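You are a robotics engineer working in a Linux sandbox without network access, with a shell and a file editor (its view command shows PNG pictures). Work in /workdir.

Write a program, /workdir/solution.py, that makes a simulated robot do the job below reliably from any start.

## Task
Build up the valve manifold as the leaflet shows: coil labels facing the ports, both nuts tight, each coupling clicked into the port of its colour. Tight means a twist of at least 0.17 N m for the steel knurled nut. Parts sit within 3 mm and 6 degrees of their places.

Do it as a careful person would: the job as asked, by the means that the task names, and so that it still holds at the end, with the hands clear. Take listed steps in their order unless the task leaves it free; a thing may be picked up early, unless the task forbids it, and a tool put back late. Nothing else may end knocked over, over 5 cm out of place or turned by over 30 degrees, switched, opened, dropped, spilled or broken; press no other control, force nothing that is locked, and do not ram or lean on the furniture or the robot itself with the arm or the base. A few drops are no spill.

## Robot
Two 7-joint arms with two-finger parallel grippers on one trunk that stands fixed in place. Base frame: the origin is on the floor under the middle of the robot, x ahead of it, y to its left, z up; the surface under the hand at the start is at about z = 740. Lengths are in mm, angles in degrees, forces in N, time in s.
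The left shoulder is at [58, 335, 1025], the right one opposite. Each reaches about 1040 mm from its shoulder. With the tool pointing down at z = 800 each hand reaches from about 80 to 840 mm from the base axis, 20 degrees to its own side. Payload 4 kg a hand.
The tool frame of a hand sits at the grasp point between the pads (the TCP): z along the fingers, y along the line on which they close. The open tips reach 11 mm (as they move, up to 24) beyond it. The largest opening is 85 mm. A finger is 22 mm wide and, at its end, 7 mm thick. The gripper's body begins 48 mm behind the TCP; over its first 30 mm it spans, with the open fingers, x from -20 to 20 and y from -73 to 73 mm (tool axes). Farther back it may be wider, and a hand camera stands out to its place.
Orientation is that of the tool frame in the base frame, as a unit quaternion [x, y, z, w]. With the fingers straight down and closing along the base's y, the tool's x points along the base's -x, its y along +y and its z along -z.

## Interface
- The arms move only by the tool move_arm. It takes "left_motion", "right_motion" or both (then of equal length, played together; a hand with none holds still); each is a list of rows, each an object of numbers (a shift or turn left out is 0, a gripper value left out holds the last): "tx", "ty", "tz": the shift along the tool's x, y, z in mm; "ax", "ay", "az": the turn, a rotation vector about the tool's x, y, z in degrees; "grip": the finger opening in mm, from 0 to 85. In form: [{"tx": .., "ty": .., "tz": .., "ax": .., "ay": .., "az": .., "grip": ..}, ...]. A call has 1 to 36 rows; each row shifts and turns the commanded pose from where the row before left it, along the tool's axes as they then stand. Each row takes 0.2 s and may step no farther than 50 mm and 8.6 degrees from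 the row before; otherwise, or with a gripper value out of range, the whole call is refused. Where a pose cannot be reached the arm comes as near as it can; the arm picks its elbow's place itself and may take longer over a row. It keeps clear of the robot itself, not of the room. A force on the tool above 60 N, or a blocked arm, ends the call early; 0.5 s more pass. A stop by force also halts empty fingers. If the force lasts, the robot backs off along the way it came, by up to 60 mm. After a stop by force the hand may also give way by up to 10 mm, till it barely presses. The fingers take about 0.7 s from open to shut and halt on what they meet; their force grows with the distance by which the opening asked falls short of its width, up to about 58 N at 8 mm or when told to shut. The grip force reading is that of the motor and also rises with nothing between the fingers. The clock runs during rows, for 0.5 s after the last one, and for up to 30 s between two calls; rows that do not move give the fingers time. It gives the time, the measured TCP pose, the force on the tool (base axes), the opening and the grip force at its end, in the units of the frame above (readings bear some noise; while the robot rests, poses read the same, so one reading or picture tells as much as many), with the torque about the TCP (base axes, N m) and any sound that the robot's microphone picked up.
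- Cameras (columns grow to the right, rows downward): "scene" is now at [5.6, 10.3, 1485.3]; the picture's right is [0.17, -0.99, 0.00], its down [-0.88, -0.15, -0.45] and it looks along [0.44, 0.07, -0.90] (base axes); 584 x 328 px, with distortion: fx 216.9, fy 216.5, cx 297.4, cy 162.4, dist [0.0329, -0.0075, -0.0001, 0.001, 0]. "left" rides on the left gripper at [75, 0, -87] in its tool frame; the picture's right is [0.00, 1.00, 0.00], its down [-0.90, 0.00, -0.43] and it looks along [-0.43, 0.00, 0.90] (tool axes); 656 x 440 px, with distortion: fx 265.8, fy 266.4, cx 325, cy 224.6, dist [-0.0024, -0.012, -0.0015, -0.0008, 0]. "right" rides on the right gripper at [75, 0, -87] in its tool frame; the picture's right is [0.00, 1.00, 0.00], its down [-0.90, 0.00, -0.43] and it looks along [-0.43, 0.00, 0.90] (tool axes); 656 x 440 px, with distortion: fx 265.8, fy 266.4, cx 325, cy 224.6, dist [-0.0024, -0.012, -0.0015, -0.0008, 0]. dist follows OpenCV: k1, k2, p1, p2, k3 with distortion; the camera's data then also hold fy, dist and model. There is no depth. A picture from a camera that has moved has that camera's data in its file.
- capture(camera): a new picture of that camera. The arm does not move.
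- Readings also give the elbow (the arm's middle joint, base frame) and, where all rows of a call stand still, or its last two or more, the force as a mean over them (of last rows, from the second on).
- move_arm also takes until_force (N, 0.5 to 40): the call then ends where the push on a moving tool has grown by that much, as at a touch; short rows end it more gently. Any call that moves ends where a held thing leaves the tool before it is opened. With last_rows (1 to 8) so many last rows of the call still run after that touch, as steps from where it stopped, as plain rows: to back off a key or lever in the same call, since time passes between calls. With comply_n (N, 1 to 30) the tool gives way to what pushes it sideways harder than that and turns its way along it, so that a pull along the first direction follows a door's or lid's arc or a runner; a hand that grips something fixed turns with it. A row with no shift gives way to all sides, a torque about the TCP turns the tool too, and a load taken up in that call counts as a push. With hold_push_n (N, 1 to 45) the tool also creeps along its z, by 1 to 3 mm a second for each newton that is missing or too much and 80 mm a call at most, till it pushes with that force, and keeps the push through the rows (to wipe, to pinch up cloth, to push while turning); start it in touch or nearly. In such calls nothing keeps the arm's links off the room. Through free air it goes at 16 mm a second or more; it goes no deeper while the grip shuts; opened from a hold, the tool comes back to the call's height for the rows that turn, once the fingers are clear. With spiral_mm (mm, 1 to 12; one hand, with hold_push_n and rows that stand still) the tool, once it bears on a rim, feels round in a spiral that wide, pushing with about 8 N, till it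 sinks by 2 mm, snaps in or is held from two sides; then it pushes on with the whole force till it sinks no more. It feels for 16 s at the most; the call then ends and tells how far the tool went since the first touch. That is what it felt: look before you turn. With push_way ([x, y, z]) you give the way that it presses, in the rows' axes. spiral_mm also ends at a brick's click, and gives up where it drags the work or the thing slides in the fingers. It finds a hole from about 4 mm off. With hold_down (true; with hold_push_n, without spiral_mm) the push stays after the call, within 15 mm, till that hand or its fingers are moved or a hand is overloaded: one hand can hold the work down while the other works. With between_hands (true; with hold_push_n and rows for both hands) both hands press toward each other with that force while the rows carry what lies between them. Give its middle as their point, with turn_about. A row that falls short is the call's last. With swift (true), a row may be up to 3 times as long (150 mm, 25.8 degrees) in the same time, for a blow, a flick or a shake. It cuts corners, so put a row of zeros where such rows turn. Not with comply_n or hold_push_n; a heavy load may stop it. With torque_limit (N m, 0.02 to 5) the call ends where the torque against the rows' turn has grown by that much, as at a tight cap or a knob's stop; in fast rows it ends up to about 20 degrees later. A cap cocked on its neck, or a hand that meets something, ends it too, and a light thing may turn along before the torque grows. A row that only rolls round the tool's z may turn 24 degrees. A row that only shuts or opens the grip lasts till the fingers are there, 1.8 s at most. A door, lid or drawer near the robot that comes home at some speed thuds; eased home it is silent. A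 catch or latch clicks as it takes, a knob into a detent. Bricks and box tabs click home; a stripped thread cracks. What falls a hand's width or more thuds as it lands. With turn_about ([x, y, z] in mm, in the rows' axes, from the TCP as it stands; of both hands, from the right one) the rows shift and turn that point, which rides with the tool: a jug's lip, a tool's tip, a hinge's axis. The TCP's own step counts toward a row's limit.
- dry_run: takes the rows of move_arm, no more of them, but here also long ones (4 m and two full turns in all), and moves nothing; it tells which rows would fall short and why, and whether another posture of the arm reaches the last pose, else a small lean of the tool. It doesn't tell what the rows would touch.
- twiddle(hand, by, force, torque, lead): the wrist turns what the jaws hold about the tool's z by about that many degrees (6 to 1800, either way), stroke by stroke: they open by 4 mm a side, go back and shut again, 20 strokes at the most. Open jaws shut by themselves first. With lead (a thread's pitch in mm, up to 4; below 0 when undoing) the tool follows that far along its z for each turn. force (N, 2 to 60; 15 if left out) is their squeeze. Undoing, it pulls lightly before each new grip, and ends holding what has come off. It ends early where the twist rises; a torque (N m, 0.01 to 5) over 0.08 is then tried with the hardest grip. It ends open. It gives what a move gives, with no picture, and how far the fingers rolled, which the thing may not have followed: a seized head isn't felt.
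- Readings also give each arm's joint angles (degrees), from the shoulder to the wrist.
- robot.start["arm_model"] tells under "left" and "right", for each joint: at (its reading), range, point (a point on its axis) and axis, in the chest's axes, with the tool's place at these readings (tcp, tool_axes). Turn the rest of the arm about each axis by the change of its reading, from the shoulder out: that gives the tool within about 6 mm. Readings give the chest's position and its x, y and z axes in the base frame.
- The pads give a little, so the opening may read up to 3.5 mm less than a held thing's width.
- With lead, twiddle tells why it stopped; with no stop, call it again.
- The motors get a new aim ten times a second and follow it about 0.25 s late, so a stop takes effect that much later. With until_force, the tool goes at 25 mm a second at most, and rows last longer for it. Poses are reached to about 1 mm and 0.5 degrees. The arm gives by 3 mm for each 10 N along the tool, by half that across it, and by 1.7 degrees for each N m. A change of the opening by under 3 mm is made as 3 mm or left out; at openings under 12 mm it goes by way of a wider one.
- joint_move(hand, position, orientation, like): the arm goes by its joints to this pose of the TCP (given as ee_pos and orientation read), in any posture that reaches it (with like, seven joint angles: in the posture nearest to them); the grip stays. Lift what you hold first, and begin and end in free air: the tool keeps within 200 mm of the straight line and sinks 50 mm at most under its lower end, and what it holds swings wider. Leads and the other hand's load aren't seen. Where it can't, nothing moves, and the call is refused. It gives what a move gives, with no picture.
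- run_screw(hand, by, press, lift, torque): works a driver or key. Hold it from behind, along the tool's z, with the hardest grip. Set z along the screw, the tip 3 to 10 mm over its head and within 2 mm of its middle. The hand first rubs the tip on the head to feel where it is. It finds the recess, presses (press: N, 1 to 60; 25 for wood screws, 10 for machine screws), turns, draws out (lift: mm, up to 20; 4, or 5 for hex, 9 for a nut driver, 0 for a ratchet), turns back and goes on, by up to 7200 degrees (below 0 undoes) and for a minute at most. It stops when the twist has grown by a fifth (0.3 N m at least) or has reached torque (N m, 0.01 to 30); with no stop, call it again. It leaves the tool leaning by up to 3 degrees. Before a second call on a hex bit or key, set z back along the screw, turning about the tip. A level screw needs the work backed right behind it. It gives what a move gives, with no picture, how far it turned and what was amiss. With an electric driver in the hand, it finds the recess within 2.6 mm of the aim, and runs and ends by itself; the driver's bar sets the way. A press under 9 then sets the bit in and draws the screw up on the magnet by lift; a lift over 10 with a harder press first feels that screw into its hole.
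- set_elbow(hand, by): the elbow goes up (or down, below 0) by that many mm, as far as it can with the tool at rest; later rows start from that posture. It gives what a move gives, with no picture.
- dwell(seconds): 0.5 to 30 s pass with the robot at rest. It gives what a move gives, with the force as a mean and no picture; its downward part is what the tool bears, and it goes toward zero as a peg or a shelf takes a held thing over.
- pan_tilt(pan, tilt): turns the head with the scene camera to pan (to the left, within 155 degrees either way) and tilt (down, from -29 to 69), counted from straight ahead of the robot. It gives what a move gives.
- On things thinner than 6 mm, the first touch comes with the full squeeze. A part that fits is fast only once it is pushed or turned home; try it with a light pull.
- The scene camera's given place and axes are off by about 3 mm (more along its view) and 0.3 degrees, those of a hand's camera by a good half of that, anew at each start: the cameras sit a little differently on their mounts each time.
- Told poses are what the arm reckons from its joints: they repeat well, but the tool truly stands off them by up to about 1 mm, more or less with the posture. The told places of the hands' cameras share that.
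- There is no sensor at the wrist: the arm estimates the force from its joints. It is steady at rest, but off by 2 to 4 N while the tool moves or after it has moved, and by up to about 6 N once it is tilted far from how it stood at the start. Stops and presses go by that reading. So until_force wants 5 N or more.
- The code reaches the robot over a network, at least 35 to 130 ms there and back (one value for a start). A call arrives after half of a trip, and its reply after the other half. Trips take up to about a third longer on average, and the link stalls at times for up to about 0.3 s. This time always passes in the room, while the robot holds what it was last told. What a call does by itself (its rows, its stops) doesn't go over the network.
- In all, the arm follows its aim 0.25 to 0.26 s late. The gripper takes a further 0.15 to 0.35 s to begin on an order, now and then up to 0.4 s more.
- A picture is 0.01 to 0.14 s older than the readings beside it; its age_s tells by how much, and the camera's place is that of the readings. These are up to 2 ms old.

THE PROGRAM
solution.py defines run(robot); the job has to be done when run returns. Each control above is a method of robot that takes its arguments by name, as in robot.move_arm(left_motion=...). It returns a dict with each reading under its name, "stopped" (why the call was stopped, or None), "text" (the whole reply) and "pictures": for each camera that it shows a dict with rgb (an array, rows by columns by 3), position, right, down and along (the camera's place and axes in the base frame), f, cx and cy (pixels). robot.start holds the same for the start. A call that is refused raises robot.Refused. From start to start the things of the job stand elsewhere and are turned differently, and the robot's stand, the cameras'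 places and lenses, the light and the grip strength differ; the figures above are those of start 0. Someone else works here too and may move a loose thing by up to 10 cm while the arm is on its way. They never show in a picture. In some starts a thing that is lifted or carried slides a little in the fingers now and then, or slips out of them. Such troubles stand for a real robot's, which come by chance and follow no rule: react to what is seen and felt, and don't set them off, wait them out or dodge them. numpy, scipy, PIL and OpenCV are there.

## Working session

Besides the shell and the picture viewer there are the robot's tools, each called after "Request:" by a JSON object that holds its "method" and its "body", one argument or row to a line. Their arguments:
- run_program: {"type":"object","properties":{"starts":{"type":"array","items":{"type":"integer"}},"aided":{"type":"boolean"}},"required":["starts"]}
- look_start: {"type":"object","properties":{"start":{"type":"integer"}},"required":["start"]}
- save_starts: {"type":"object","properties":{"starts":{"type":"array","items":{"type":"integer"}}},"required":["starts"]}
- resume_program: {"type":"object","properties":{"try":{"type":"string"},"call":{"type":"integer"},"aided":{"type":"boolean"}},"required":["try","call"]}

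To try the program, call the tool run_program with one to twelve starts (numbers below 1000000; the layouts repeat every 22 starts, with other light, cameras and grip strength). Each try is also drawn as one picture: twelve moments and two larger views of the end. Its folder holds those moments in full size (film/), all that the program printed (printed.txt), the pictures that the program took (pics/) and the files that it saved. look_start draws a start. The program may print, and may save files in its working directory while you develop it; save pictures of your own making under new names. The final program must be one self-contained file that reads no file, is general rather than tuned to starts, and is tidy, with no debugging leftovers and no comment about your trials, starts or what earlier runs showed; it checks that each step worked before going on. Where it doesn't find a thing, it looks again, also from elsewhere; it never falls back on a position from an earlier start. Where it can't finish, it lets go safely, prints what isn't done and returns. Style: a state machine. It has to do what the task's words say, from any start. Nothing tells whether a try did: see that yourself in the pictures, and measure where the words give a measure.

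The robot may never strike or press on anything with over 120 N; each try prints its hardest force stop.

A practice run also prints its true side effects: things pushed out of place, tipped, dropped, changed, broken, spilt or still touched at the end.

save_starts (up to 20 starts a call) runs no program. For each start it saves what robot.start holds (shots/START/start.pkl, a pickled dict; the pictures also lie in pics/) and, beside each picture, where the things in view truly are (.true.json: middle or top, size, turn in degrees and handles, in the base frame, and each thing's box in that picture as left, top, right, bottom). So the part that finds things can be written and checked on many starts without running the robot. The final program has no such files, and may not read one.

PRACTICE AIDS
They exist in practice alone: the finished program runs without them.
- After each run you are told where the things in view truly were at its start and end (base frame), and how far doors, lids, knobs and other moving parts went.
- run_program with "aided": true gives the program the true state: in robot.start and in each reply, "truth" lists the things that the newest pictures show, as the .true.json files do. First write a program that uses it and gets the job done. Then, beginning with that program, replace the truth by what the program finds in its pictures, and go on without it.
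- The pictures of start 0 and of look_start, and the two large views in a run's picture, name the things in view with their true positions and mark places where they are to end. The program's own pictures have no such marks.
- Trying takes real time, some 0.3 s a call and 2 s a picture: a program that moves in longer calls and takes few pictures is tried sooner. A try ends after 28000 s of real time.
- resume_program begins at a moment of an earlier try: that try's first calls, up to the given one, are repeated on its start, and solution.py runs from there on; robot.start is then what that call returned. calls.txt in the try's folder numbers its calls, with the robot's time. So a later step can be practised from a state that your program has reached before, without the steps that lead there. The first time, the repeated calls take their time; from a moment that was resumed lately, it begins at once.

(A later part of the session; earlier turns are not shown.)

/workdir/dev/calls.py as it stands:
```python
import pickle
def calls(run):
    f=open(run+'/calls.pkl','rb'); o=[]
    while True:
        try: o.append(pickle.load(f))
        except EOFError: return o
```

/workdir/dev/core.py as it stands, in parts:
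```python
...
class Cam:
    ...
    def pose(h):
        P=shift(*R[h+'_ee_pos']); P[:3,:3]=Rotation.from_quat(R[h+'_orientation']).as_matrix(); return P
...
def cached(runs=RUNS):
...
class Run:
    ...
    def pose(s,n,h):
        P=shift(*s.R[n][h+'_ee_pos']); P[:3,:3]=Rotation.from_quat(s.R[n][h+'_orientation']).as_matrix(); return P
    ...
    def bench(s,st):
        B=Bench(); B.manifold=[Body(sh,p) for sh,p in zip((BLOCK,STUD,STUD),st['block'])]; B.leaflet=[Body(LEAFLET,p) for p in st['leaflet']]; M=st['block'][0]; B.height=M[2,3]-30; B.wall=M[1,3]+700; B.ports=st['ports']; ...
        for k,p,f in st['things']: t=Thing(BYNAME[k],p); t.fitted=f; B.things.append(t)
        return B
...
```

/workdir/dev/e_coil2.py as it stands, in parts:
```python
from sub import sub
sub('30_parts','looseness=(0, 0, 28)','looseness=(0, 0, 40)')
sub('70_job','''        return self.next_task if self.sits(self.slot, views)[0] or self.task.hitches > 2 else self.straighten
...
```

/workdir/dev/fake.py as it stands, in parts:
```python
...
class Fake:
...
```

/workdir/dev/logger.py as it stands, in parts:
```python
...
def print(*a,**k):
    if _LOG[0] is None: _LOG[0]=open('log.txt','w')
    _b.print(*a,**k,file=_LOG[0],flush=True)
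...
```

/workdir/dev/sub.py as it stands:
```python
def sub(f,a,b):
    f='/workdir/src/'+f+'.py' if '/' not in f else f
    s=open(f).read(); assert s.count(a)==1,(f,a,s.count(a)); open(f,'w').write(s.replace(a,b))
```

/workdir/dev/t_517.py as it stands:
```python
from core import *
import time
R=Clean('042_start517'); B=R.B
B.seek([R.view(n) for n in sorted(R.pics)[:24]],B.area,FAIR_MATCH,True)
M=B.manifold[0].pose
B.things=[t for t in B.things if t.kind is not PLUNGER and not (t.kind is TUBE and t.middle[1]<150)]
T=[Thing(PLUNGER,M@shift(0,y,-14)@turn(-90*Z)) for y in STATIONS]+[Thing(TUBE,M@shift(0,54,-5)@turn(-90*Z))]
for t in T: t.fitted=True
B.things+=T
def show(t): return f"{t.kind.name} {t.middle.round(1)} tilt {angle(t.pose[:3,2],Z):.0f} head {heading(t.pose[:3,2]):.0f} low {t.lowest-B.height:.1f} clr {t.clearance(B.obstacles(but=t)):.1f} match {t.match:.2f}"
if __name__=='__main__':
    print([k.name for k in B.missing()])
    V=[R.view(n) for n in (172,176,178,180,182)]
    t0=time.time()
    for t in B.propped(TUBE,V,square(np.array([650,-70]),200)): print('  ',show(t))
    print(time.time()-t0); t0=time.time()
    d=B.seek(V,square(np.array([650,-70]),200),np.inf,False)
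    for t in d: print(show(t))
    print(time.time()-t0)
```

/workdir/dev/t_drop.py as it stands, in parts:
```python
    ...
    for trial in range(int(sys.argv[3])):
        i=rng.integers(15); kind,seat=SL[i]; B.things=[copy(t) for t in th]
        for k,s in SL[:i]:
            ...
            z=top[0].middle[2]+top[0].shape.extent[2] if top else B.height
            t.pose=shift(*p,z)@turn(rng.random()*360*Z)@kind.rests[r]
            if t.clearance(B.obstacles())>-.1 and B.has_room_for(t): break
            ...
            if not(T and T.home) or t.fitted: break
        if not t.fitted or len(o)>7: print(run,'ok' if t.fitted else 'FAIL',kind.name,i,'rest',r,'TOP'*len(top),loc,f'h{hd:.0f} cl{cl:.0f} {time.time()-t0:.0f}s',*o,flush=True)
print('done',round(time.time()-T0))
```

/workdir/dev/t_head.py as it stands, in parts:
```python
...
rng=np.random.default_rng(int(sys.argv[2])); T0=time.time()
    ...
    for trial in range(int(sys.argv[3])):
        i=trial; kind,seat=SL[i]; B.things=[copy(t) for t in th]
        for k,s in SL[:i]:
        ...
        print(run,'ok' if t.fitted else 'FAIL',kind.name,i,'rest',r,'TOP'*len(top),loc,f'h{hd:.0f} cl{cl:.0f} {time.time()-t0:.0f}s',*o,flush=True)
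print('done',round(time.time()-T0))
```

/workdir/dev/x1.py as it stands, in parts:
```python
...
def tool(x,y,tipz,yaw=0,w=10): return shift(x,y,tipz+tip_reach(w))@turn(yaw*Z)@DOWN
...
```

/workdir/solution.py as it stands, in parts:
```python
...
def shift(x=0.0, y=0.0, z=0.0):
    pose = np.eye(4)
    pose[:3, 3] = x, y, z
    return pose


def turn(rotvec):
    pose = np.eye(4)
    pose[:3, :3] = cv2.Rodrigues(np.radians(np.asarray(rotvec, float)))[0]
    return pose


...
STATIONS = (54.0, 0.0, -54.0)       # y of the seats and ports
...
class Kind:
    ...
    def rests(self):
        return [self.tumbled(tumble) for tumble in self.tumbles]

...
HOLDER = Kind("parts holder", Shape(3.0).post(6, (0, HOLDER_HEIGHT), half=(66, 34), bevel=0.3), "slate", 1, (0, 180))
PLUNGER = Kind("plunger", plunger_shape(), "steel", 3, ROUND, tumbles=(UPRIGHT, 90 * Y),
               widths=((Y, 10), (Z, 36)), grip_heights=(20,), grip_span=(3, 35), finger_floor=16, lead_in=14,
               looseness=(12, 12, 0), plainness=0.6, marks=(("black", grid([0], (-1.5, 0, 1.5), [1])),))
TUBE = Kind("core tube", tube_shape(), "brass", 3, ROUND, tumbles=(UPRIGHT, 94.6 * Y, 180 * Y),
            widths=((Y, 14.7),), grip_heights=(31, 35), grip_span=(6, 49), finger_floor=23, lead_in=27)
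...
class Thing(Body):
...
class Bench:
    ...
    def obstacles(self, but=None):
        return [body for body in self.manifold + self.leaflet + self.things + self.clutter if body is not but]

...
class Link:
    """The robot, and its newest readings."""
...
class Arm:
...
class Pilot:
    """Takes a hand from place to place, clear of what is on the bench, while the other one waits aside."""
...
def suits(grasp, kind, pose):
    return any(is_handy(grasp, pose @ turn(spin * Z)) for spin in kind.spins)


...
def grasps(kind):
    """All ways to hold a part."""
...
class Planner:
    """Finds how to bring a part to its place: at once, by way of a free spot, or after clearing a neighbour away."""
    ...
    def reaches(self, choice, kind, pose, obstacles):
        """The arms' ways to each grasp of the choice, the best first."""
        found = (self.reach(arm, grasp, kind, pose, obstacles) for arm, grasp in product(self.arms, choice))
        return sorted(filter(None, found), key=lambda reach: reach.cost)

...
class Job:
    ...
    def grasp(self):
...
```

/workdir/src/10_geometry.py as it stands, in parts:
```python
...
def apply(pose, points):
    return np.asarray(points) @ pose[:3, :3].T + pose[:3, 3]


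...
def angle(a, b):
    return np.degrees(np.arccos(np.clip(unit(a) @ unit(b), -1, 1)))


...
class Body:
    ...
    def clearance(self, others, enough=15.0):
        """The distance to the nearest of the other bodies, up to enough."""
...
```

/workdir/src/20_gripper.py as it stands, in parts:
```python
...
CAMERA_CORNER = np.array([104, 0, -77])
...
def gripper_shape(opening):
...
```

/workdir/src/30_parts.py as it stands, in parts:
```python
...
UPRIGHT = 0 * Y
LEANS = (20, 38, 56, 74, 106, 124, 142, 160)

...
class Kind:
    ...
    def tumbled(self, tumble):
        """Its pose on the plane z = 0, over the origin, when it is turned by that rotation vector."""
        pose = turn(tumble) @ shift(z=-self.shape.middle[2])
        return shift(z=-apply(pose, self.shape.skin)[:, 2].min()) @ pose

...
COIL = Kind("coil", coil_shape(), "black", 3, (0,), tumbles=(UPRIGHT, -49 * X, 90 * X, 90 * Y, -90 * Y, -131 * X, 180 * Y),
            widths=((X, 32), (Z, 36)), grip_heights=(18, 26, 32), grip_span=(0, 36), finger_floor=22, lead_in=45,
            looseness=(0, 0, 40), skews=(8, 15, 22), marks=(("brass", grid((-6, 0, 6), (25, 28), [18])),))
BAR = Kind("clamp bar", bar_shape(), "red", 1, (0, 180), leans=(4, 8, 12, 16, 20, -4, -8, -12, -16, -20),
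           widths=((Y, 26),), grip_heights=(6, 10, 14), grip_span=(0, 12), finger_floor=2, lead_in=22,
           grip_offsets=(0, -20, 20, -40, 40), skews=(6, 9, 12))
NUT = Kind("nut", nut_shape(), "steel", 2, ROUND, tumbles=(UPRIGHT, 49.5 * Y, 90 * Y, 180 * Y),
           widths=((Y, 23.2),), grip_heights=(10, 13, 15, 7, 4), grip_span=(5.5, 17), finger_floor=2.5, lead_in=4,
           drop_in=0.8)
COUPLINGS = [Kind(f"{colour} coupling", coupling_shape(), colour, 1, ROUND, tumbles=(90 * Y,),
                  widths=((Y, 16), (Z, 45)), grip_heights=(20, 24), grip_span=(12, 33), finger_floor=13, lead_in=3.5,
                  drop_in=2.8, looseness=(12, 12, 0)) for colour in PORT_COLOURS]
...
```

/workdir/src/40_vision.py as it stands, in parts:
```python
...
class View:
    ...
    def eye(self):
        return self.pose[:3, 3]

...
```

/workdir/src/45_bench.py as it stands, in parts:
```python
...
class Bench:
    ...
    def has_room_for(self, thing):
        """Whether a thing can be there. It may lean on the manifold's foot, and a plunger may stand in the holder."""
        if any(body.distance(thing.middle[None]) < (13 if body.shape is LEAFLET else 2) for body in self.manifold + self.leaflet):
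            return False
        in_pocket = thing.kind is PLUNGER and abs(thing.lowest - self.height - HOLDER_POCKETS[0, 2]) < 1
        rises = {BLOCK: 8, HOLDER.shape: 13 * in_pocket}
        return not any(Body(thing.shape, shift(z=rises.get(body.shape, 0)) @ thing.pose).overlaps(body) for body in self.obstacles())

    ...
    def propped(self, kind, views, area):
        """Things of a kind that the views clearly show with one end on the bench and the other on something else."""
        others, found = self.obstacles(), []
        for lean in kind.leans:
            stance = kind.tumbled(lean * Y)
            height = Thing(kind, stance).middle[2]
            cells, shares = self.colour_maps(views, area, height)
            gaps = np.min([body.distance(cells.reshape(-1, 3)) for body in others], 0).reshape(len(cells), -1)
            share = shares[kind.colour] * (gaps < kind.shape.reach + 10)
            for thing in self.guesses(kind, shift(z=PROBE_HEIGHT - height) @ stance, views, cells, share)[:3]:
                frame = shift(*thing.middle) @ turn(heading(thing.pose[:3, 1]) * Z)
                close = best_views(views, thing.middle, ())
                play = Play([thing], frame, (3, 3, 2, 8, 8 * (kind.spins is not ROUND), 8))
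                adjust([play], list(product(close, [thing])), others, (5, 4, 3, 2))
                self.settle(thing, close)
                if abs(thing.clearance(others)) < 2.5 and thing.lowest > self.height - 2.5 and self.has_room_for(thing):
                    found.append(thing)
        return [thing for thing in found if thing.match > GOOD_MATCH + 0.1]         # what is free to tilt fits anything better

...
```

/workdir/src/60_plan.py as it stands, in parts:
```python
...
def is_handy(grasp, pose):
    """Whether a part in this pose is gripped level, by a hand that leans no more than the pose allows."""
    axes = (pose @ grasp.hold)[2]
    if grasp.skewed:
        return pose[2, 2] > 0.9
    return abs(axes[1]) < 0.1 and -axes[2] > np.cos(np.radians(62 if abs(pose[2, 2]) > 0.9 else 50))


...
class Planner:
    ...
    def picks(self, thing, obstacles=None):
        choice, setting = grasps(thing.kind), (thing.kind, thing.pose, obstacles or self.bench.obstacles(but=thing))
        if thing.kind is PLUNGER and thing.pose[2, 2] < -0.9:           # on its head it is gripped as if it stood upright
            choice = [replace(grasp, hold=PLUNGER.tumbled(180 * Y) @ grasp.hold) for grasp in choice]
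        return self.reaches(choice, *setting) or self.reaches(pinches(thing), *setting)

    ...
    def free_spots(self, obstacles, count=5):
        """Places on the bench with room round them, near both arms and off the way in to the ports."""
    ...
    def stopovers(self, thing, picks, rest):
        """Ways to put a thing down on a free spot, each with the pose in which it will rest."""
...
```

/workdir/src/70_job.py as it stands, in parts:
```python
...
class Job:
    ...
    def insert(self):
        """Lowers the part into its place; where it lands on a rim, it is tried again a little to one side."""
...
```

```bash
cd /workdir; cat src/*.py > solution.py; cp solution.py solution_clean_047.py; for s in 539 546; do echo "-- $s"; grep -E "^ ?(== check_pl|plan|orient|Hitch)" runs/046_start$s/log.txt | cut -c1-150 | tail -n +5; done
cat > dev/t_l10.py <<'E'
from core import *
exec(open('dev/fake.py').read())
for run,V,B,th in cached():
    M=B.manifold[0].pose; B.area=M[:2, 3] + (-380, -520), M[:2, 3] + (260, 540)
    L=Link(Fake(run)); arms=[Arm(L,'left'),Arm(L,'right')]; Pilot(arms,B); P=Planner(arms,B); o=[]
    B.things=[t for t in th if t.kind is HOLDER]
    for k,z in ((PLUNGER,-14),(TUBE,-5)):
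      for y in STATIONS:
        place=M@shift(0,y,z)@turn(-90*Z)
        puts=P.reaches([g for g in grasps(k) if suits(g,k,k.rests[1])],k,place,B.obstacles())
        o.append(k.name[:3]+':'+','.join(f'{p.arm.name[0]}{p.cost:.0f}' for p in puts[:3])); t=Thing(k,place); t.fitted=True; B.things.append(t)
    print(run,M[:2,3].round(),*o)
E
python3 dev/t_l10.py
```

```text
-- 539
 plan 3s plunger[529.2,-109.2,745.1]/90:0.64 home=True  left w10 lean 45/45 cost 6.2,10.8 to [598.9,-203.9,797.2]
 orient 4 plunger[529.8,-109.0,744.9]/90:0.74 ev 0.75 
 plan 3s plunger[529.8,-109.0,744.9]/90:0.74 home=False  right w10 lean 0/0 cost 3.9,0.1 to [362.0,30.0,765.5]
 plan 2s plunger[361.1,30.3,745.1]/90:0.48 home=True  left w10 lean 45/45 cost 5.1,10.7 to [598.9,-203.9,797.2]
Hitch: the left hand was stopped: stopped (left hand): the held thing left the tool; the commanded pose is now the measured one
 plan 3s plunger[450.2,-4.2,745.1]/90:0.67 home=True  left w10 lean 45/45 cost 9.9,11.1 to [598.7,-203.8,797.5]
 orient 4 plunger[450.9,-4.4,745.5]/90:0.52 ev 0.36 
 plan 3s plunger[450.9,-4.4,745.5]/90:0.52 home=True  left w10 lean 45/45 cost 10.1,11.1 to [598.7,-203.8,797.5]
Hitch: joint_move was refused: it found no way there; nothing moved
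 plan 3s plunger[360.4,-75.8,745.1]/90:0.63 home=True  left w10 lean 45/45 cost 5.8,11.7 to [598.9,-203.9,797.2]
 orient 4 plunger[359.7,-75.6,745.1]/90:0.59 ev 0.74 
 plan 2s plunger[359.7,-75.6,745.1]/90:0.59 home=True  left w10 lean 45/45 cost 6.2,11.7 to [598.9,-203.9,797.2]
== check_plunger check plunger
-- 546
 plan 2s plunger[700.4,66.5,745.1]/90:0.65 home=False  left w10 lean 0/0 cost 0.7,0.1 to [388.6,-209.0,765.5]
 orient 4 plunger[700.7,67.7,744.6]/90:0.32 ev 0.74 
 plan 2s plunger[700.7,67.7,744.6]/90:0.32 home=False  left w10 lean 0/0 cost 1.8,0.2 to [387.9,-208.3,765.5]
Hitch: the plunger is not where it was
 plan 2s plunger[758.7,36.5,745.1]/90:0.74 home=False  left w10 lean 15/15 cost 0.6,0.5 to [383.4,-212.0,767.5]
 orient 4 plunger[758.1,35.1,745.0]/90:0.69 ev 1.20 
 plan 2s plunger[758.1,35.1,745.0]/90:0.69 home=False  left w10 lean 15/15 cost 0.6,0.5 to [383.4,-212.0,767.5]
Hitch: the left hand was stopped: stopped in row 14 (left hand): the held thing left the tool; the commanded pose is now the measured one
 plan 2s plunger[440.8,-177.0,758.4]/0:0.67 home=True  right w10 lean 0/0 cost 0.2,5.4 to [666.8,-214.4,796.5]
== check_plunger check plunger
Hitch: the plunger stands on its head
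 plan 2s plunger[666.8,-214.4,774.4]/180:0.53 home=False  right w10 lean 45/45 cost 10.4,5.2 to [406.6,-146.4,765.9]
 plan 3s plunger[387.9,-133.7,745.1]/90:0.73 home=True  left w10 lean 45/45 cost 5.4,10.6 to [646.7,-209.0,797.2]
Hitch: the left hand was stopped: stopped in row 24 (left hand): the held thing left the tool; the commanded pose is now the measured one
Hitch: the plunger does not sit in its place
 plan 4s plunger[663.5,-228.0,775.1]/90:0.65 home=False  right w10 lean 15/15 cost 11.5,4.6 to [383.0,-53.3,767.5]
 orient 4 plunger[664.0,-227.2,775.0]/90:0.58 ev 0.24 
 plan 5s plunger[664.0,-227.2,775.0]/90:0.58 home=False  right w10 lean 15/15 cost 11.7,4.7 to [455.2,101.1,767.5]
 plan 3s plunger[462.5,104.6,745.1]/90:0.58 home=True  left w10 lean 45/45 cost 5.6,10.5 to [645.7,-214.4,797.4]
 orient 4 plunger[461.6,104.1,744.6]/90:0.64 ev 0.66 
 plan 2s plunger[461.6,104.1,744.6]/90:0.64 home=True  left w10 lean 45/45 cost 5.6,10.5 to [645.7,-214.4,797.4]
== check_plunger check plunger
0 [ 617. -110.] plu:r10,l10,r10 plu:l10,r10,l11 plu:l10,r10,l11 cor:r5,r5,l5 cor:r5,l5,l5 cor:l5,l5,r5
2 [ 617. -211.] plu:r10,l10,r10 plu:l10,r10,l11 plu:l10,r10,l11 cor:r5,r5,l5 cor:l5,l5,r5 cor:l5,l5,r5
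3 [ 617. -110.] plu:r10,l10,r10 plu:r10,l10,r11 plu:r10,l10,r11 cor:r5,r5,l5 cor:r5,r5,l5 cor:l5,l5,r5
5 [ 666. -110.] plu:r10,l10,r10 plu:l10,r10,l11 plu:l10,r10,l11 cor:r5,r5,l5 cor:l5,l5,r5 cor:l5,l5,r5
7 [ 667. -211.] plu:l10,r10,l10 plu:l10,l10,r10 plu:l10,l10,r10 cor:l5,r5,r5 cor:l5,l5,r5 cor:l5,l5,r5
9 [ 617. -210.] plu:r10,l10,r10 plu:l10,r10,l11 plu:l10,r10,l11 cor:r5,r5,l5 cor:l5,l5,r5 cor:l5,l5,r5
10 [ 616. -211.] plu:l10,r10,l10 plu:l10,r10,l10 plu:l10,l10,r10 cor:l5,l5,r5 cor:l5,l5,r5 cor:l5,l5,l5
11 [ 617. -159.] plu:r10,l10,r10 plu:l10,r10,l10 plu:l10,r10,l11 cor:r5,r5,l5 cor:l5,l5,r5 cor:l5,l5,r5
12 [ 666. -210.] plu:l10,r10,l10 plu:l10,r10,l10 plu:l10,l10,r10 cor:r5,r5,l5 cor:l5,l5,r5 cor:l5,l5,r5
18 [ 666. -160.] plu:l10,r10,l10 plu:l10,r10,l10 plu:l10,r11,l11 cor:l5,l5,r5 cor:l5,l5,r5 cor:l5,l5,l5
20 [ 667. -160.] plu:r10,l10,r10 plu:l10,r10,l11 plu:l10,r10,l11 cor:r5,r5,l5 cor:l5,l5,r5 cor:l5,l5,r5
21 [ 717. -211.] plu:l10,r10,l10 plu:l10,r10,l10 plu:l10,r10,l10 cor:l5,r5,r5 cor:l5,l5,r5 cor:l5,l5,r5
```

```bash
cd /workdir && python3 - <<'E'
import sys; sys.path.insert(0,'dev')
from sub import sub
sub('30_parts','LEANS = (20, 38, 56, 74, 106, 124, 142, 160)','LEANS = (0, 20, 38, 56, 74, 106, 124, 142, 160, 180)')
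sub('45_bench','"""Things of a kind that the views clearly show with one end on the bench and the other on something else."""','"""Things of a kind that the views clearly show balanced on one end, or leaning on something else."""')
sub('45_bench','''                if abs(thing.clearance(others)) < 2.5 and thing.lowest > self.height - 2.5 and self.has_room_for(thing):
''','''                stable = abs(thing.pose[2, 2]) > 0.99 or abs(thing.clearance(others)) < 2.5
                if stable and thing.lowest > self.height - 2.5 and self.has_room_for(thing):
''')
s=open('dev/t_head.py').read()
s=s.replace("i=trial;","i=2;").replace("print('done'","""picks=P.picks(t); print([(p.arm.name,round(p.cost,1),suits(p.grasp,kind,kind.rests[1]),round(angle(p.tool[:3,2],-Z))) for p in picks])
puts=P.reaches(grasps(kind),kind,M@seat,B.obstacles(but=t)); print([(p.arm.name,round(p.cost,1),suits(p.grasp,kind,kind.rests[1])) for p in puts])
print([s.round() for s in P.free_spots(B.obstacles(but=t))]); print(len(list(P.stopovers(t,picks,kind.rests[1]))))
print('done'""")
open('dev/t_head2.py','w').write(s)
s=open('dev/t_drop.py').read()
s=s.replace("i=rng.integers(15);","i=12+trial%3;").replace("kind.rests[r]","kind.tumbled(180*(trial%2)*Y)").replace("if not t.fitted or len(o)>7: print","r=trial%2; print")
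open('dev/t_stand.py','w').write(s)
E
python3 dev/t_517.py | head -3; python3 dev/t_head2.py '[10]' 1 1 & python3 dev/t_stand.py '[0]' 1 6 > /tmp/l1.txt; wait; cat /tmp/l1.txt
```

```text
['core tube']
   core tube [660.4 -51.1 763.6] tilt 50 head 173 low -1.0 clr 0.5 match 0.80
   core tube [660.4 -51.2 763.7] tilt 49 head 173 low -1.0 clr 0.5 match 0.79
10 FAIL plunger 2 rest 0  [  0. -54.   4.] h-90 cl-14 6s [r lean0 play8 w45]red>0
[('right', np.float64(5.5), False, 0), ('right', np.float64(5.8), False, 15), ('right', np.float64(6.1), False, 15), ('left', np.float64(6.8), False, 30), ('left', np.float64(6.9), False, 30), ('right', np.float64(7.0), False, 30), ('right', np.float64(7.1), False, 30), ('left', np.float64(10.6), True, 45), ('left', np.float64(10.8), True, 45), ('right', np.float64(10.8), True, 45), ('right', np.float64(11.0), True, 45), ('right', np.float64(11.5), True, 45), ('left', np.float64(11.5), True, 45), ('right', np.float64(11.7), True, 45), ('left', np.float64(11.7), True, 45)]
[('right', np.float64(5.5), False), ('right', np.float64(5.8), False), ('right', np.float64(6.1), False), ('left', np.float64(6.8), False), ('left', np.float64(6.9), False), ('right', np.float64(7.0), False), ('right', np.float64(7.1), False), ('left', np.float64(10.6), True), ('left', np.float64(10.8), True), ('right', np.float64(10.8), True), ('right', np.float64(11.0), True), ('right', np.float64(11.5), True), ('left', np.float64(11.5), True), ('right', np.float64(11.7), True), ('left', np.float64(11.7), True)]
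[array([360., -75., 740.]), array([360.,   0., 740.]), array([360., 165., 740.]), array([360., 240., 740.]), array([435., 210., 740.])]
0
done 8
0 ok green coupling 12 rest 0 TOP [-79. 194.  10.] h0 cl47 3s *
0 ok red coupling 13 rest 1 TOP [-31.  68.  22.] h163 cl5 5s *>0 *
0 ok blue coupling 14 rest 0 TOP [-38.  69.  22.] h0 cl12 4s *
0 ok green coupling 12 rest 1  [-132.  331.   -8.] h-7 cl23 5s *>0 *
0 ok red coupling 13 rest 0 TOP [-42. 230.  10.] h0 cl60 3s *
0 ok blue coupling 14 rest 1  [-22. 148.  -8.] h-136 cl5 5s *>0 *
done 26
```

```bash
cd /workdir && grep -n "CAMERA_CORNER" -r src | head -3; grep -n "def gripper_shape" -B2 -A14 src/20_gripper.py; cat > dev/t_suit.py <<'E'
from core import *
for k in (PLUNGER,TUBE,COUPLINGS[0],NUT,COIL,BAR):
    for r,rest in enumerate(k.rests):
        o=[]
        for g in grasps(k):
            if not suits(g,k,rest): continue
            sk=gripper_shape(round(g.width+g.play)).skin; sk=sk[sk[:,2]<-60]
            T=[rest@turn(s*Z)@g.hold for s in k.spins if is_handy(g,rest@turn(s*Z))]
            o.append((max(apply(t,sk)[:,2].min()-8 for t in T),max(apply(t,np.array(CAMERA_CORNER,float))[2] for t in T),suits(g,k,np.eye(4))))
        print(k.name,r,len(o),'low:',[(round(a),round(b),int(c)) for a,b,c in o if a<8])
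E
python3 dev/t_suit.py
```

```text
src/20_gripper.py:5:CAMERA_CORNER = np.array([104, 0, -77])
src/60_plan.py:70:    camera = [CAMERA_CORNER - tip_reach(width) * Z]
15-
16-@lru_cache(maxsize=None)
17:def gripper_shape(opening):
18-    tip, inner = tip_reach(opening), opening / 2
19-    shape = Shape(spacing=2.5)
20-    for side in (-1, 1):
21-        for width, profile in (
22-                (PAD_HALF_WIDTH, [(inner, tip), (inner + 7, tip), (inner + 7, tip - 37), (inner, tip - 37)]),
23-                (10, [(inner + 7, tip - 6), (inner + 11.5, tip - 6), (inner + 14, tip - 37), (inner + 7, tip - 37)]),
24-                (20, [(inner, tip - 36), (inner + 14, tip - 35), (inner + 31, tip - 42), (67, tip - 85), (67, -96),
25-                      (4, -96)])):
26-            shape.prism(*[[(x, side * y, z) for y, z in profile] for x in (-width, width)])
27-    shape.spacing = 5.0
28-    shape.block((-20, 20), (-30, 30), (-96, -48)).post(41, (-310, -92), rims=())
29-    shape.block((-54, -30), (-19, 19), (-120, -77)).block((58, 104), (-16, 16), (-125, -77))
30-    return shape.block((38, 93), (-50, 50), (-160, -130))
31-
plunger 0 9 low: []
plunger 1 16 low: [(-2, 6, 1), (-1, 7, 0), (-1, 7, 1)]
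core tube 0 13 low: [(-13, -5, 1), (-15, -7, 1)]
core tube 1 23 low: [(-13, -5, 1), (3, 11, 0), (-12, -4, 1)]
core tube 2 14 low: [(-34, -26, 0), (2, 10, 0), (-30, -22, 0), (2, 10, 0)]
green coupling 0 22 low: [(-2, 6, 1), (-1, 7, 0), (-1, 7, 1)]
nut 0 16 low: [(8, 152, 1), (-35, -27, 1), (0, 8, 1), (0, 8, 1), (-36, -28, 1), (8, 153, 1), (2, 10, 1), (2, 10, 1)]
nut 1 20 low: []
nut 2 21 low: [(-2, 6, 1), (-3, 5, 0), (-2, 6, 1), (2, 10, 1)]
nut 3 9 low: [(-37, -29, 0), (-2, 6, 0), (6, 151, 0)]
coil 0 30 low: [(-16, -8, 1), (-16, -8, 1)]
coil 1 14 low: [(7, 15, 1)]
coil 2 34 low: [(0, 8, 0), (5, 13, 1), (0, 8, 0), (0, 8, 0), (2, 10, 0), (2, 10, 0), (2, 10, 0)]
coil 3 17 low: [(-2, 6, 0), (-2, 6, 0), (2, 10, 0), (2, 10, 0)]
coil 4 17 low: [(-2, 6, 0), (-2, 6, 0), (2, 10, 0), (2, 10, 0)]
coil 5 16 low: [(-2, 6, 0), (2, 10, 0)]
coil 6 22 low: [(-35, -27, 0), (0, 8, 0), (0, 8, 0), (-35, -27, 0), (2, 10, 0), (2, 10, 0)]
clamp bar 0 75 low: [(7, 152, 1), (-36, -28, 1), (-1, 7, 1), (7, 152, 1), (-36, -28, 1), (-1, 7, 1), (-1, 7, 1), (-36, -28, 1), (7, 152, 1), (7, 152, 1), (-36, -28, 1), (-1, 7, 1), (-1, 7, 1), (-36, -28, 1), (7, 152, 1)]
```

```bash
cd /workdir && grep -n "suits(" src/*.py | cut -c1-170 && python3 - <<'E'
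import sys; sys.path.insert(0,'dev')
from sub import sub
sub('60_plan','''def suits(grasp, kind, pose):
    return any(is_handy(grasp, pose @ turn(spin * Z)) for spin in kind.spins)
''','''def suits(grasp, kind, rest):
    """Whether a part that rests in this way can be so gripped, with the camera off the bench."""
    poses = (rest @ turn(spin * Z) for spin in kind.spins)
    return any(is_handy(grasp, pose) and apply(pose @ grasp.hold, CAMERA_CORNER)[2] > 9.5 for pose in poses)
''')
E
cat src/*.py > solution.py; cp solution.py solution_clean_047.py; python3 -c "import solution"; head -c 900 dev/t_plan.py; echo
(timeout 560 python3 dev/t_head.py '[10]' 1 3 > /tmp/l1.txt 2>&1; timeout 450 python3 dev/t_drop.py '[0,7,21]' 5 10 >> /tmp/l1.txt 2>&1) & timeout 560 python3 dev/t_plan.py '[2,11,18,21,9]' > /tmp/l2.txt 2>&1; wait; cat /tmp/l1.txt; cut -c1-400 /tmp/l2.txt
```

```text
src/60_plan.py:51:def suits(grasp, kind, pose):
src/60_plan.py:201:        picks = [pick for pick in picks if suits(pick.grasp, kind, rest)][:3]
src/60_plan.py:213:            sequels = [(put.cost, put.arm, put.grasp, put.joints) for put in puts if suits(put.grasp, kind, rest)][:3]
src/60_plan.py:215:                        if any(suits(grasp, kind, better) for better in kind.rests[:rank]) and suits(grasp, kind, rest)]
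from core import *
exec(open('dev/fake.py').read())
SL=[(PLUNGER,shift(0,y,-14)) for y in STATIONS]+[(TUBE,shift(0,y,-5)) for y in STATIONS]+[(COIL,shift(0,y,0)@turn(-90*Z)) for y in STATIONS]+[(BAR,shift(0,0,36)@turn(90*Z))]+[(NUT,shift(0,y,54)) for y in STUDS]+[(k,shift(PORT_X,y,-6.5)) for k,y in zip(COUPLINGS,(-54,0,54))]
print({k.name:len(grasps(k)) for k in KINDS})
FIX={(2,'blue coupling'):1,(3,'red coupling'):1,(11,'plunger'):1,(18,'plunger'):1}
for run,V,B,th in cached(eval(sys.argv[1]) if len(sys.argv)>1 else RUNS):
    B.things=th; M=B.manifold[0].pose; B.area=M[:2, 3] + (-380, -520), M[:2, 3] + (260, 540)
    for t in th:
        if (run,t.kind.name) in FIX and t.pose[2,2]<.5:
            c=[Thing(t.kind,shift(*t.middle)@turn(a*Z)@shift(*-t.middle)@t.pose) for a in (90,-90)]; B.things=[x for x in th if x is not t]
            for x in c: B.settle(x,V)
            t.pose=max(c,k
10 ok plunger 0 rest 1  [ 0. 54.  4.] h-90 cl-14 56s [r lean45 play8 w10]*>1 [r lean15 play8 w10]plu [l lean15 play8 w10]plu [l lean45 play8 w10]*
10 ok plunger 1 rest 1  [0. 0. 4.] h-90 cl-14 28s [r lean45 play8 w10]*>1 [l lean15 play8 w10]plu [l lean45 play8 w10]*
10 ok plunger 2 rest 0  [  0. -54.   4.] h-90 cl-14 4s [r lean45 play8 w10]*>1 [l lean45 play8 w10]*
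done 89
done 403
{'parts holder': 0, 'clamp bar': 75, 'coil': 108, 'core tube': 33, 'green coupling': 27, 'red coupling': 27, 'blue coupling': 27, 'nut': 31, 'plunger': 21}
2 82 plu:r(0.2,5.4) plu:l15/15(0.4,5.9) plu:r15/15(1.4,5.8) cor:r15/15(0.6,2.0) cor:r15/15(0.5,2.0) red>:r15/15(1.8,0.4) cor:l30/30(1.4,3.3) coi:r15/15(0.6,2.2) coi:r(0.3,2.4) coi:r15/15(0.5,4.5) cla:r(0.4,5.2) nut:r(0.7,0.4) nut:r15/15(0.6,1.3) gre>:r(0.6,0.4) gre:l45/45(2.9,4.5) red:l30/60(1.7,6.6) blu>:r30/30(10.1,7.5) blu:l45/45(3.0,4.5)
9 45 plu:r(0.2,5.3) plu:r(0.2,5.3) plu:r15/15(0.5,5.7) cor:r(0.2,1.7) cor:l15/15(0.4,2.5) cor:r(3.9,1.7) blu>:r(2.6,2.1) coi:r15/15(0.5,2.3) coi:r(0.2,2.7) coi:r15/15(0.7,4.4) cla:l30/30(3.2,5.5) nut:r(0.2,0.3) nut:r15/15(0.5,1.3) gre:r45/45(4.4,4.9) red:l45/45(3.0,4.6) blu:r45/45(3.1,4.8)
11 41 plu:r(0.2,5.4) plu:r15/15(0.6,5.6) plu:l45/45(5.7,10.8) cor:r15/15(0.6,1.9) cor:l15/15(0.4,1.9) cor:l15/15(0.5,2.6) coi:r15/15(0.5,2.4) coi:r(0.2,2.6) cla>S:r9/9(4.8,3.4) coi:r15/15(0.7,4.5) cla:r(0.3,5.2) nut:r(0.2,0.2) nut:r15/15(0.6,1.3) gre:l30/60(1.6,6.6) red:l30/60(1.7,6.6) blu:l30/60(4.5,6.6)
18 41 plu:r(0.3,5.4) plu:r(2.7,5.3) plu>:l(0.4,0.2) plu:l45/45(5.0,10.3) cor:r(0.2,1.7) cor:r(0.3,1.6) cor:r(0.3,1.7) coi:l15/15(0.5,2.4) cla>:r15/15(3.5,3.0) coi:r(0.4,2.7) coi:r15/15(0.6,6.6) cla:r(0.3,5.2) nut:r(0.2,0.2) nut:r15/15(0.6,1.3) gre>:l15/15(0.5,0.4) gre:l30/60(1.5,6.5) red:l45/45(4.5,4.6) blu:l30/60(1.6,6.5)
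21 58 plu:r(0.3,5.4) plu:r(0.4,5.3) plu>:l(0.1,0.1) plu:r(0.3,5.4) cor:r(0.3,1.7) cor:r(0.3,1.7) cor:r30/30(1.6,3.6) coi:r15/15(0.6,2.3) nut>:r(4.2,0.1) coi:r(0.6,2.5) coi:r15/15(0.7,4.7) cla>S:r12/12(6.6,3.9) cla:r(0.4,5.3) nut:r15/15(0.5,1.2) nut:r(0.3,0.2) gre:l45/45(3.2,4.6) red>:r(0.6,0.0) red:l45/45(3.0,4.5) blu>:l30/30(3.8,1.4) blu:l45/45(3.4,4.7)
```

```bash
cd /workdir && ls && cp -r src src_bak_047 2>/dev/null; cat src/*.py | cmp - solution.py && cmp solution.py solution_clean_047.py && wc solution.py && python3 -m pyflakes solution.py 2>&1 | head; awk 'length>120' solution.py | wc -l
```

```text
dev
pics
runs
shots
solution.py
solution_clean_021.py
solution_clean_026.py
solution_clean_032.py
solution_clean_035.py
solution_clean_041.py
solution_clean_045.py
solution_clean_047.py
src
src_bak_016
src_bak_017
src_bak_020
src_bak_021
src_bak_026
src_bak_032
src_bak_041
start0
view
  2147  13208 109929 solution.py
python3.13: No module named pyflakes
43
```

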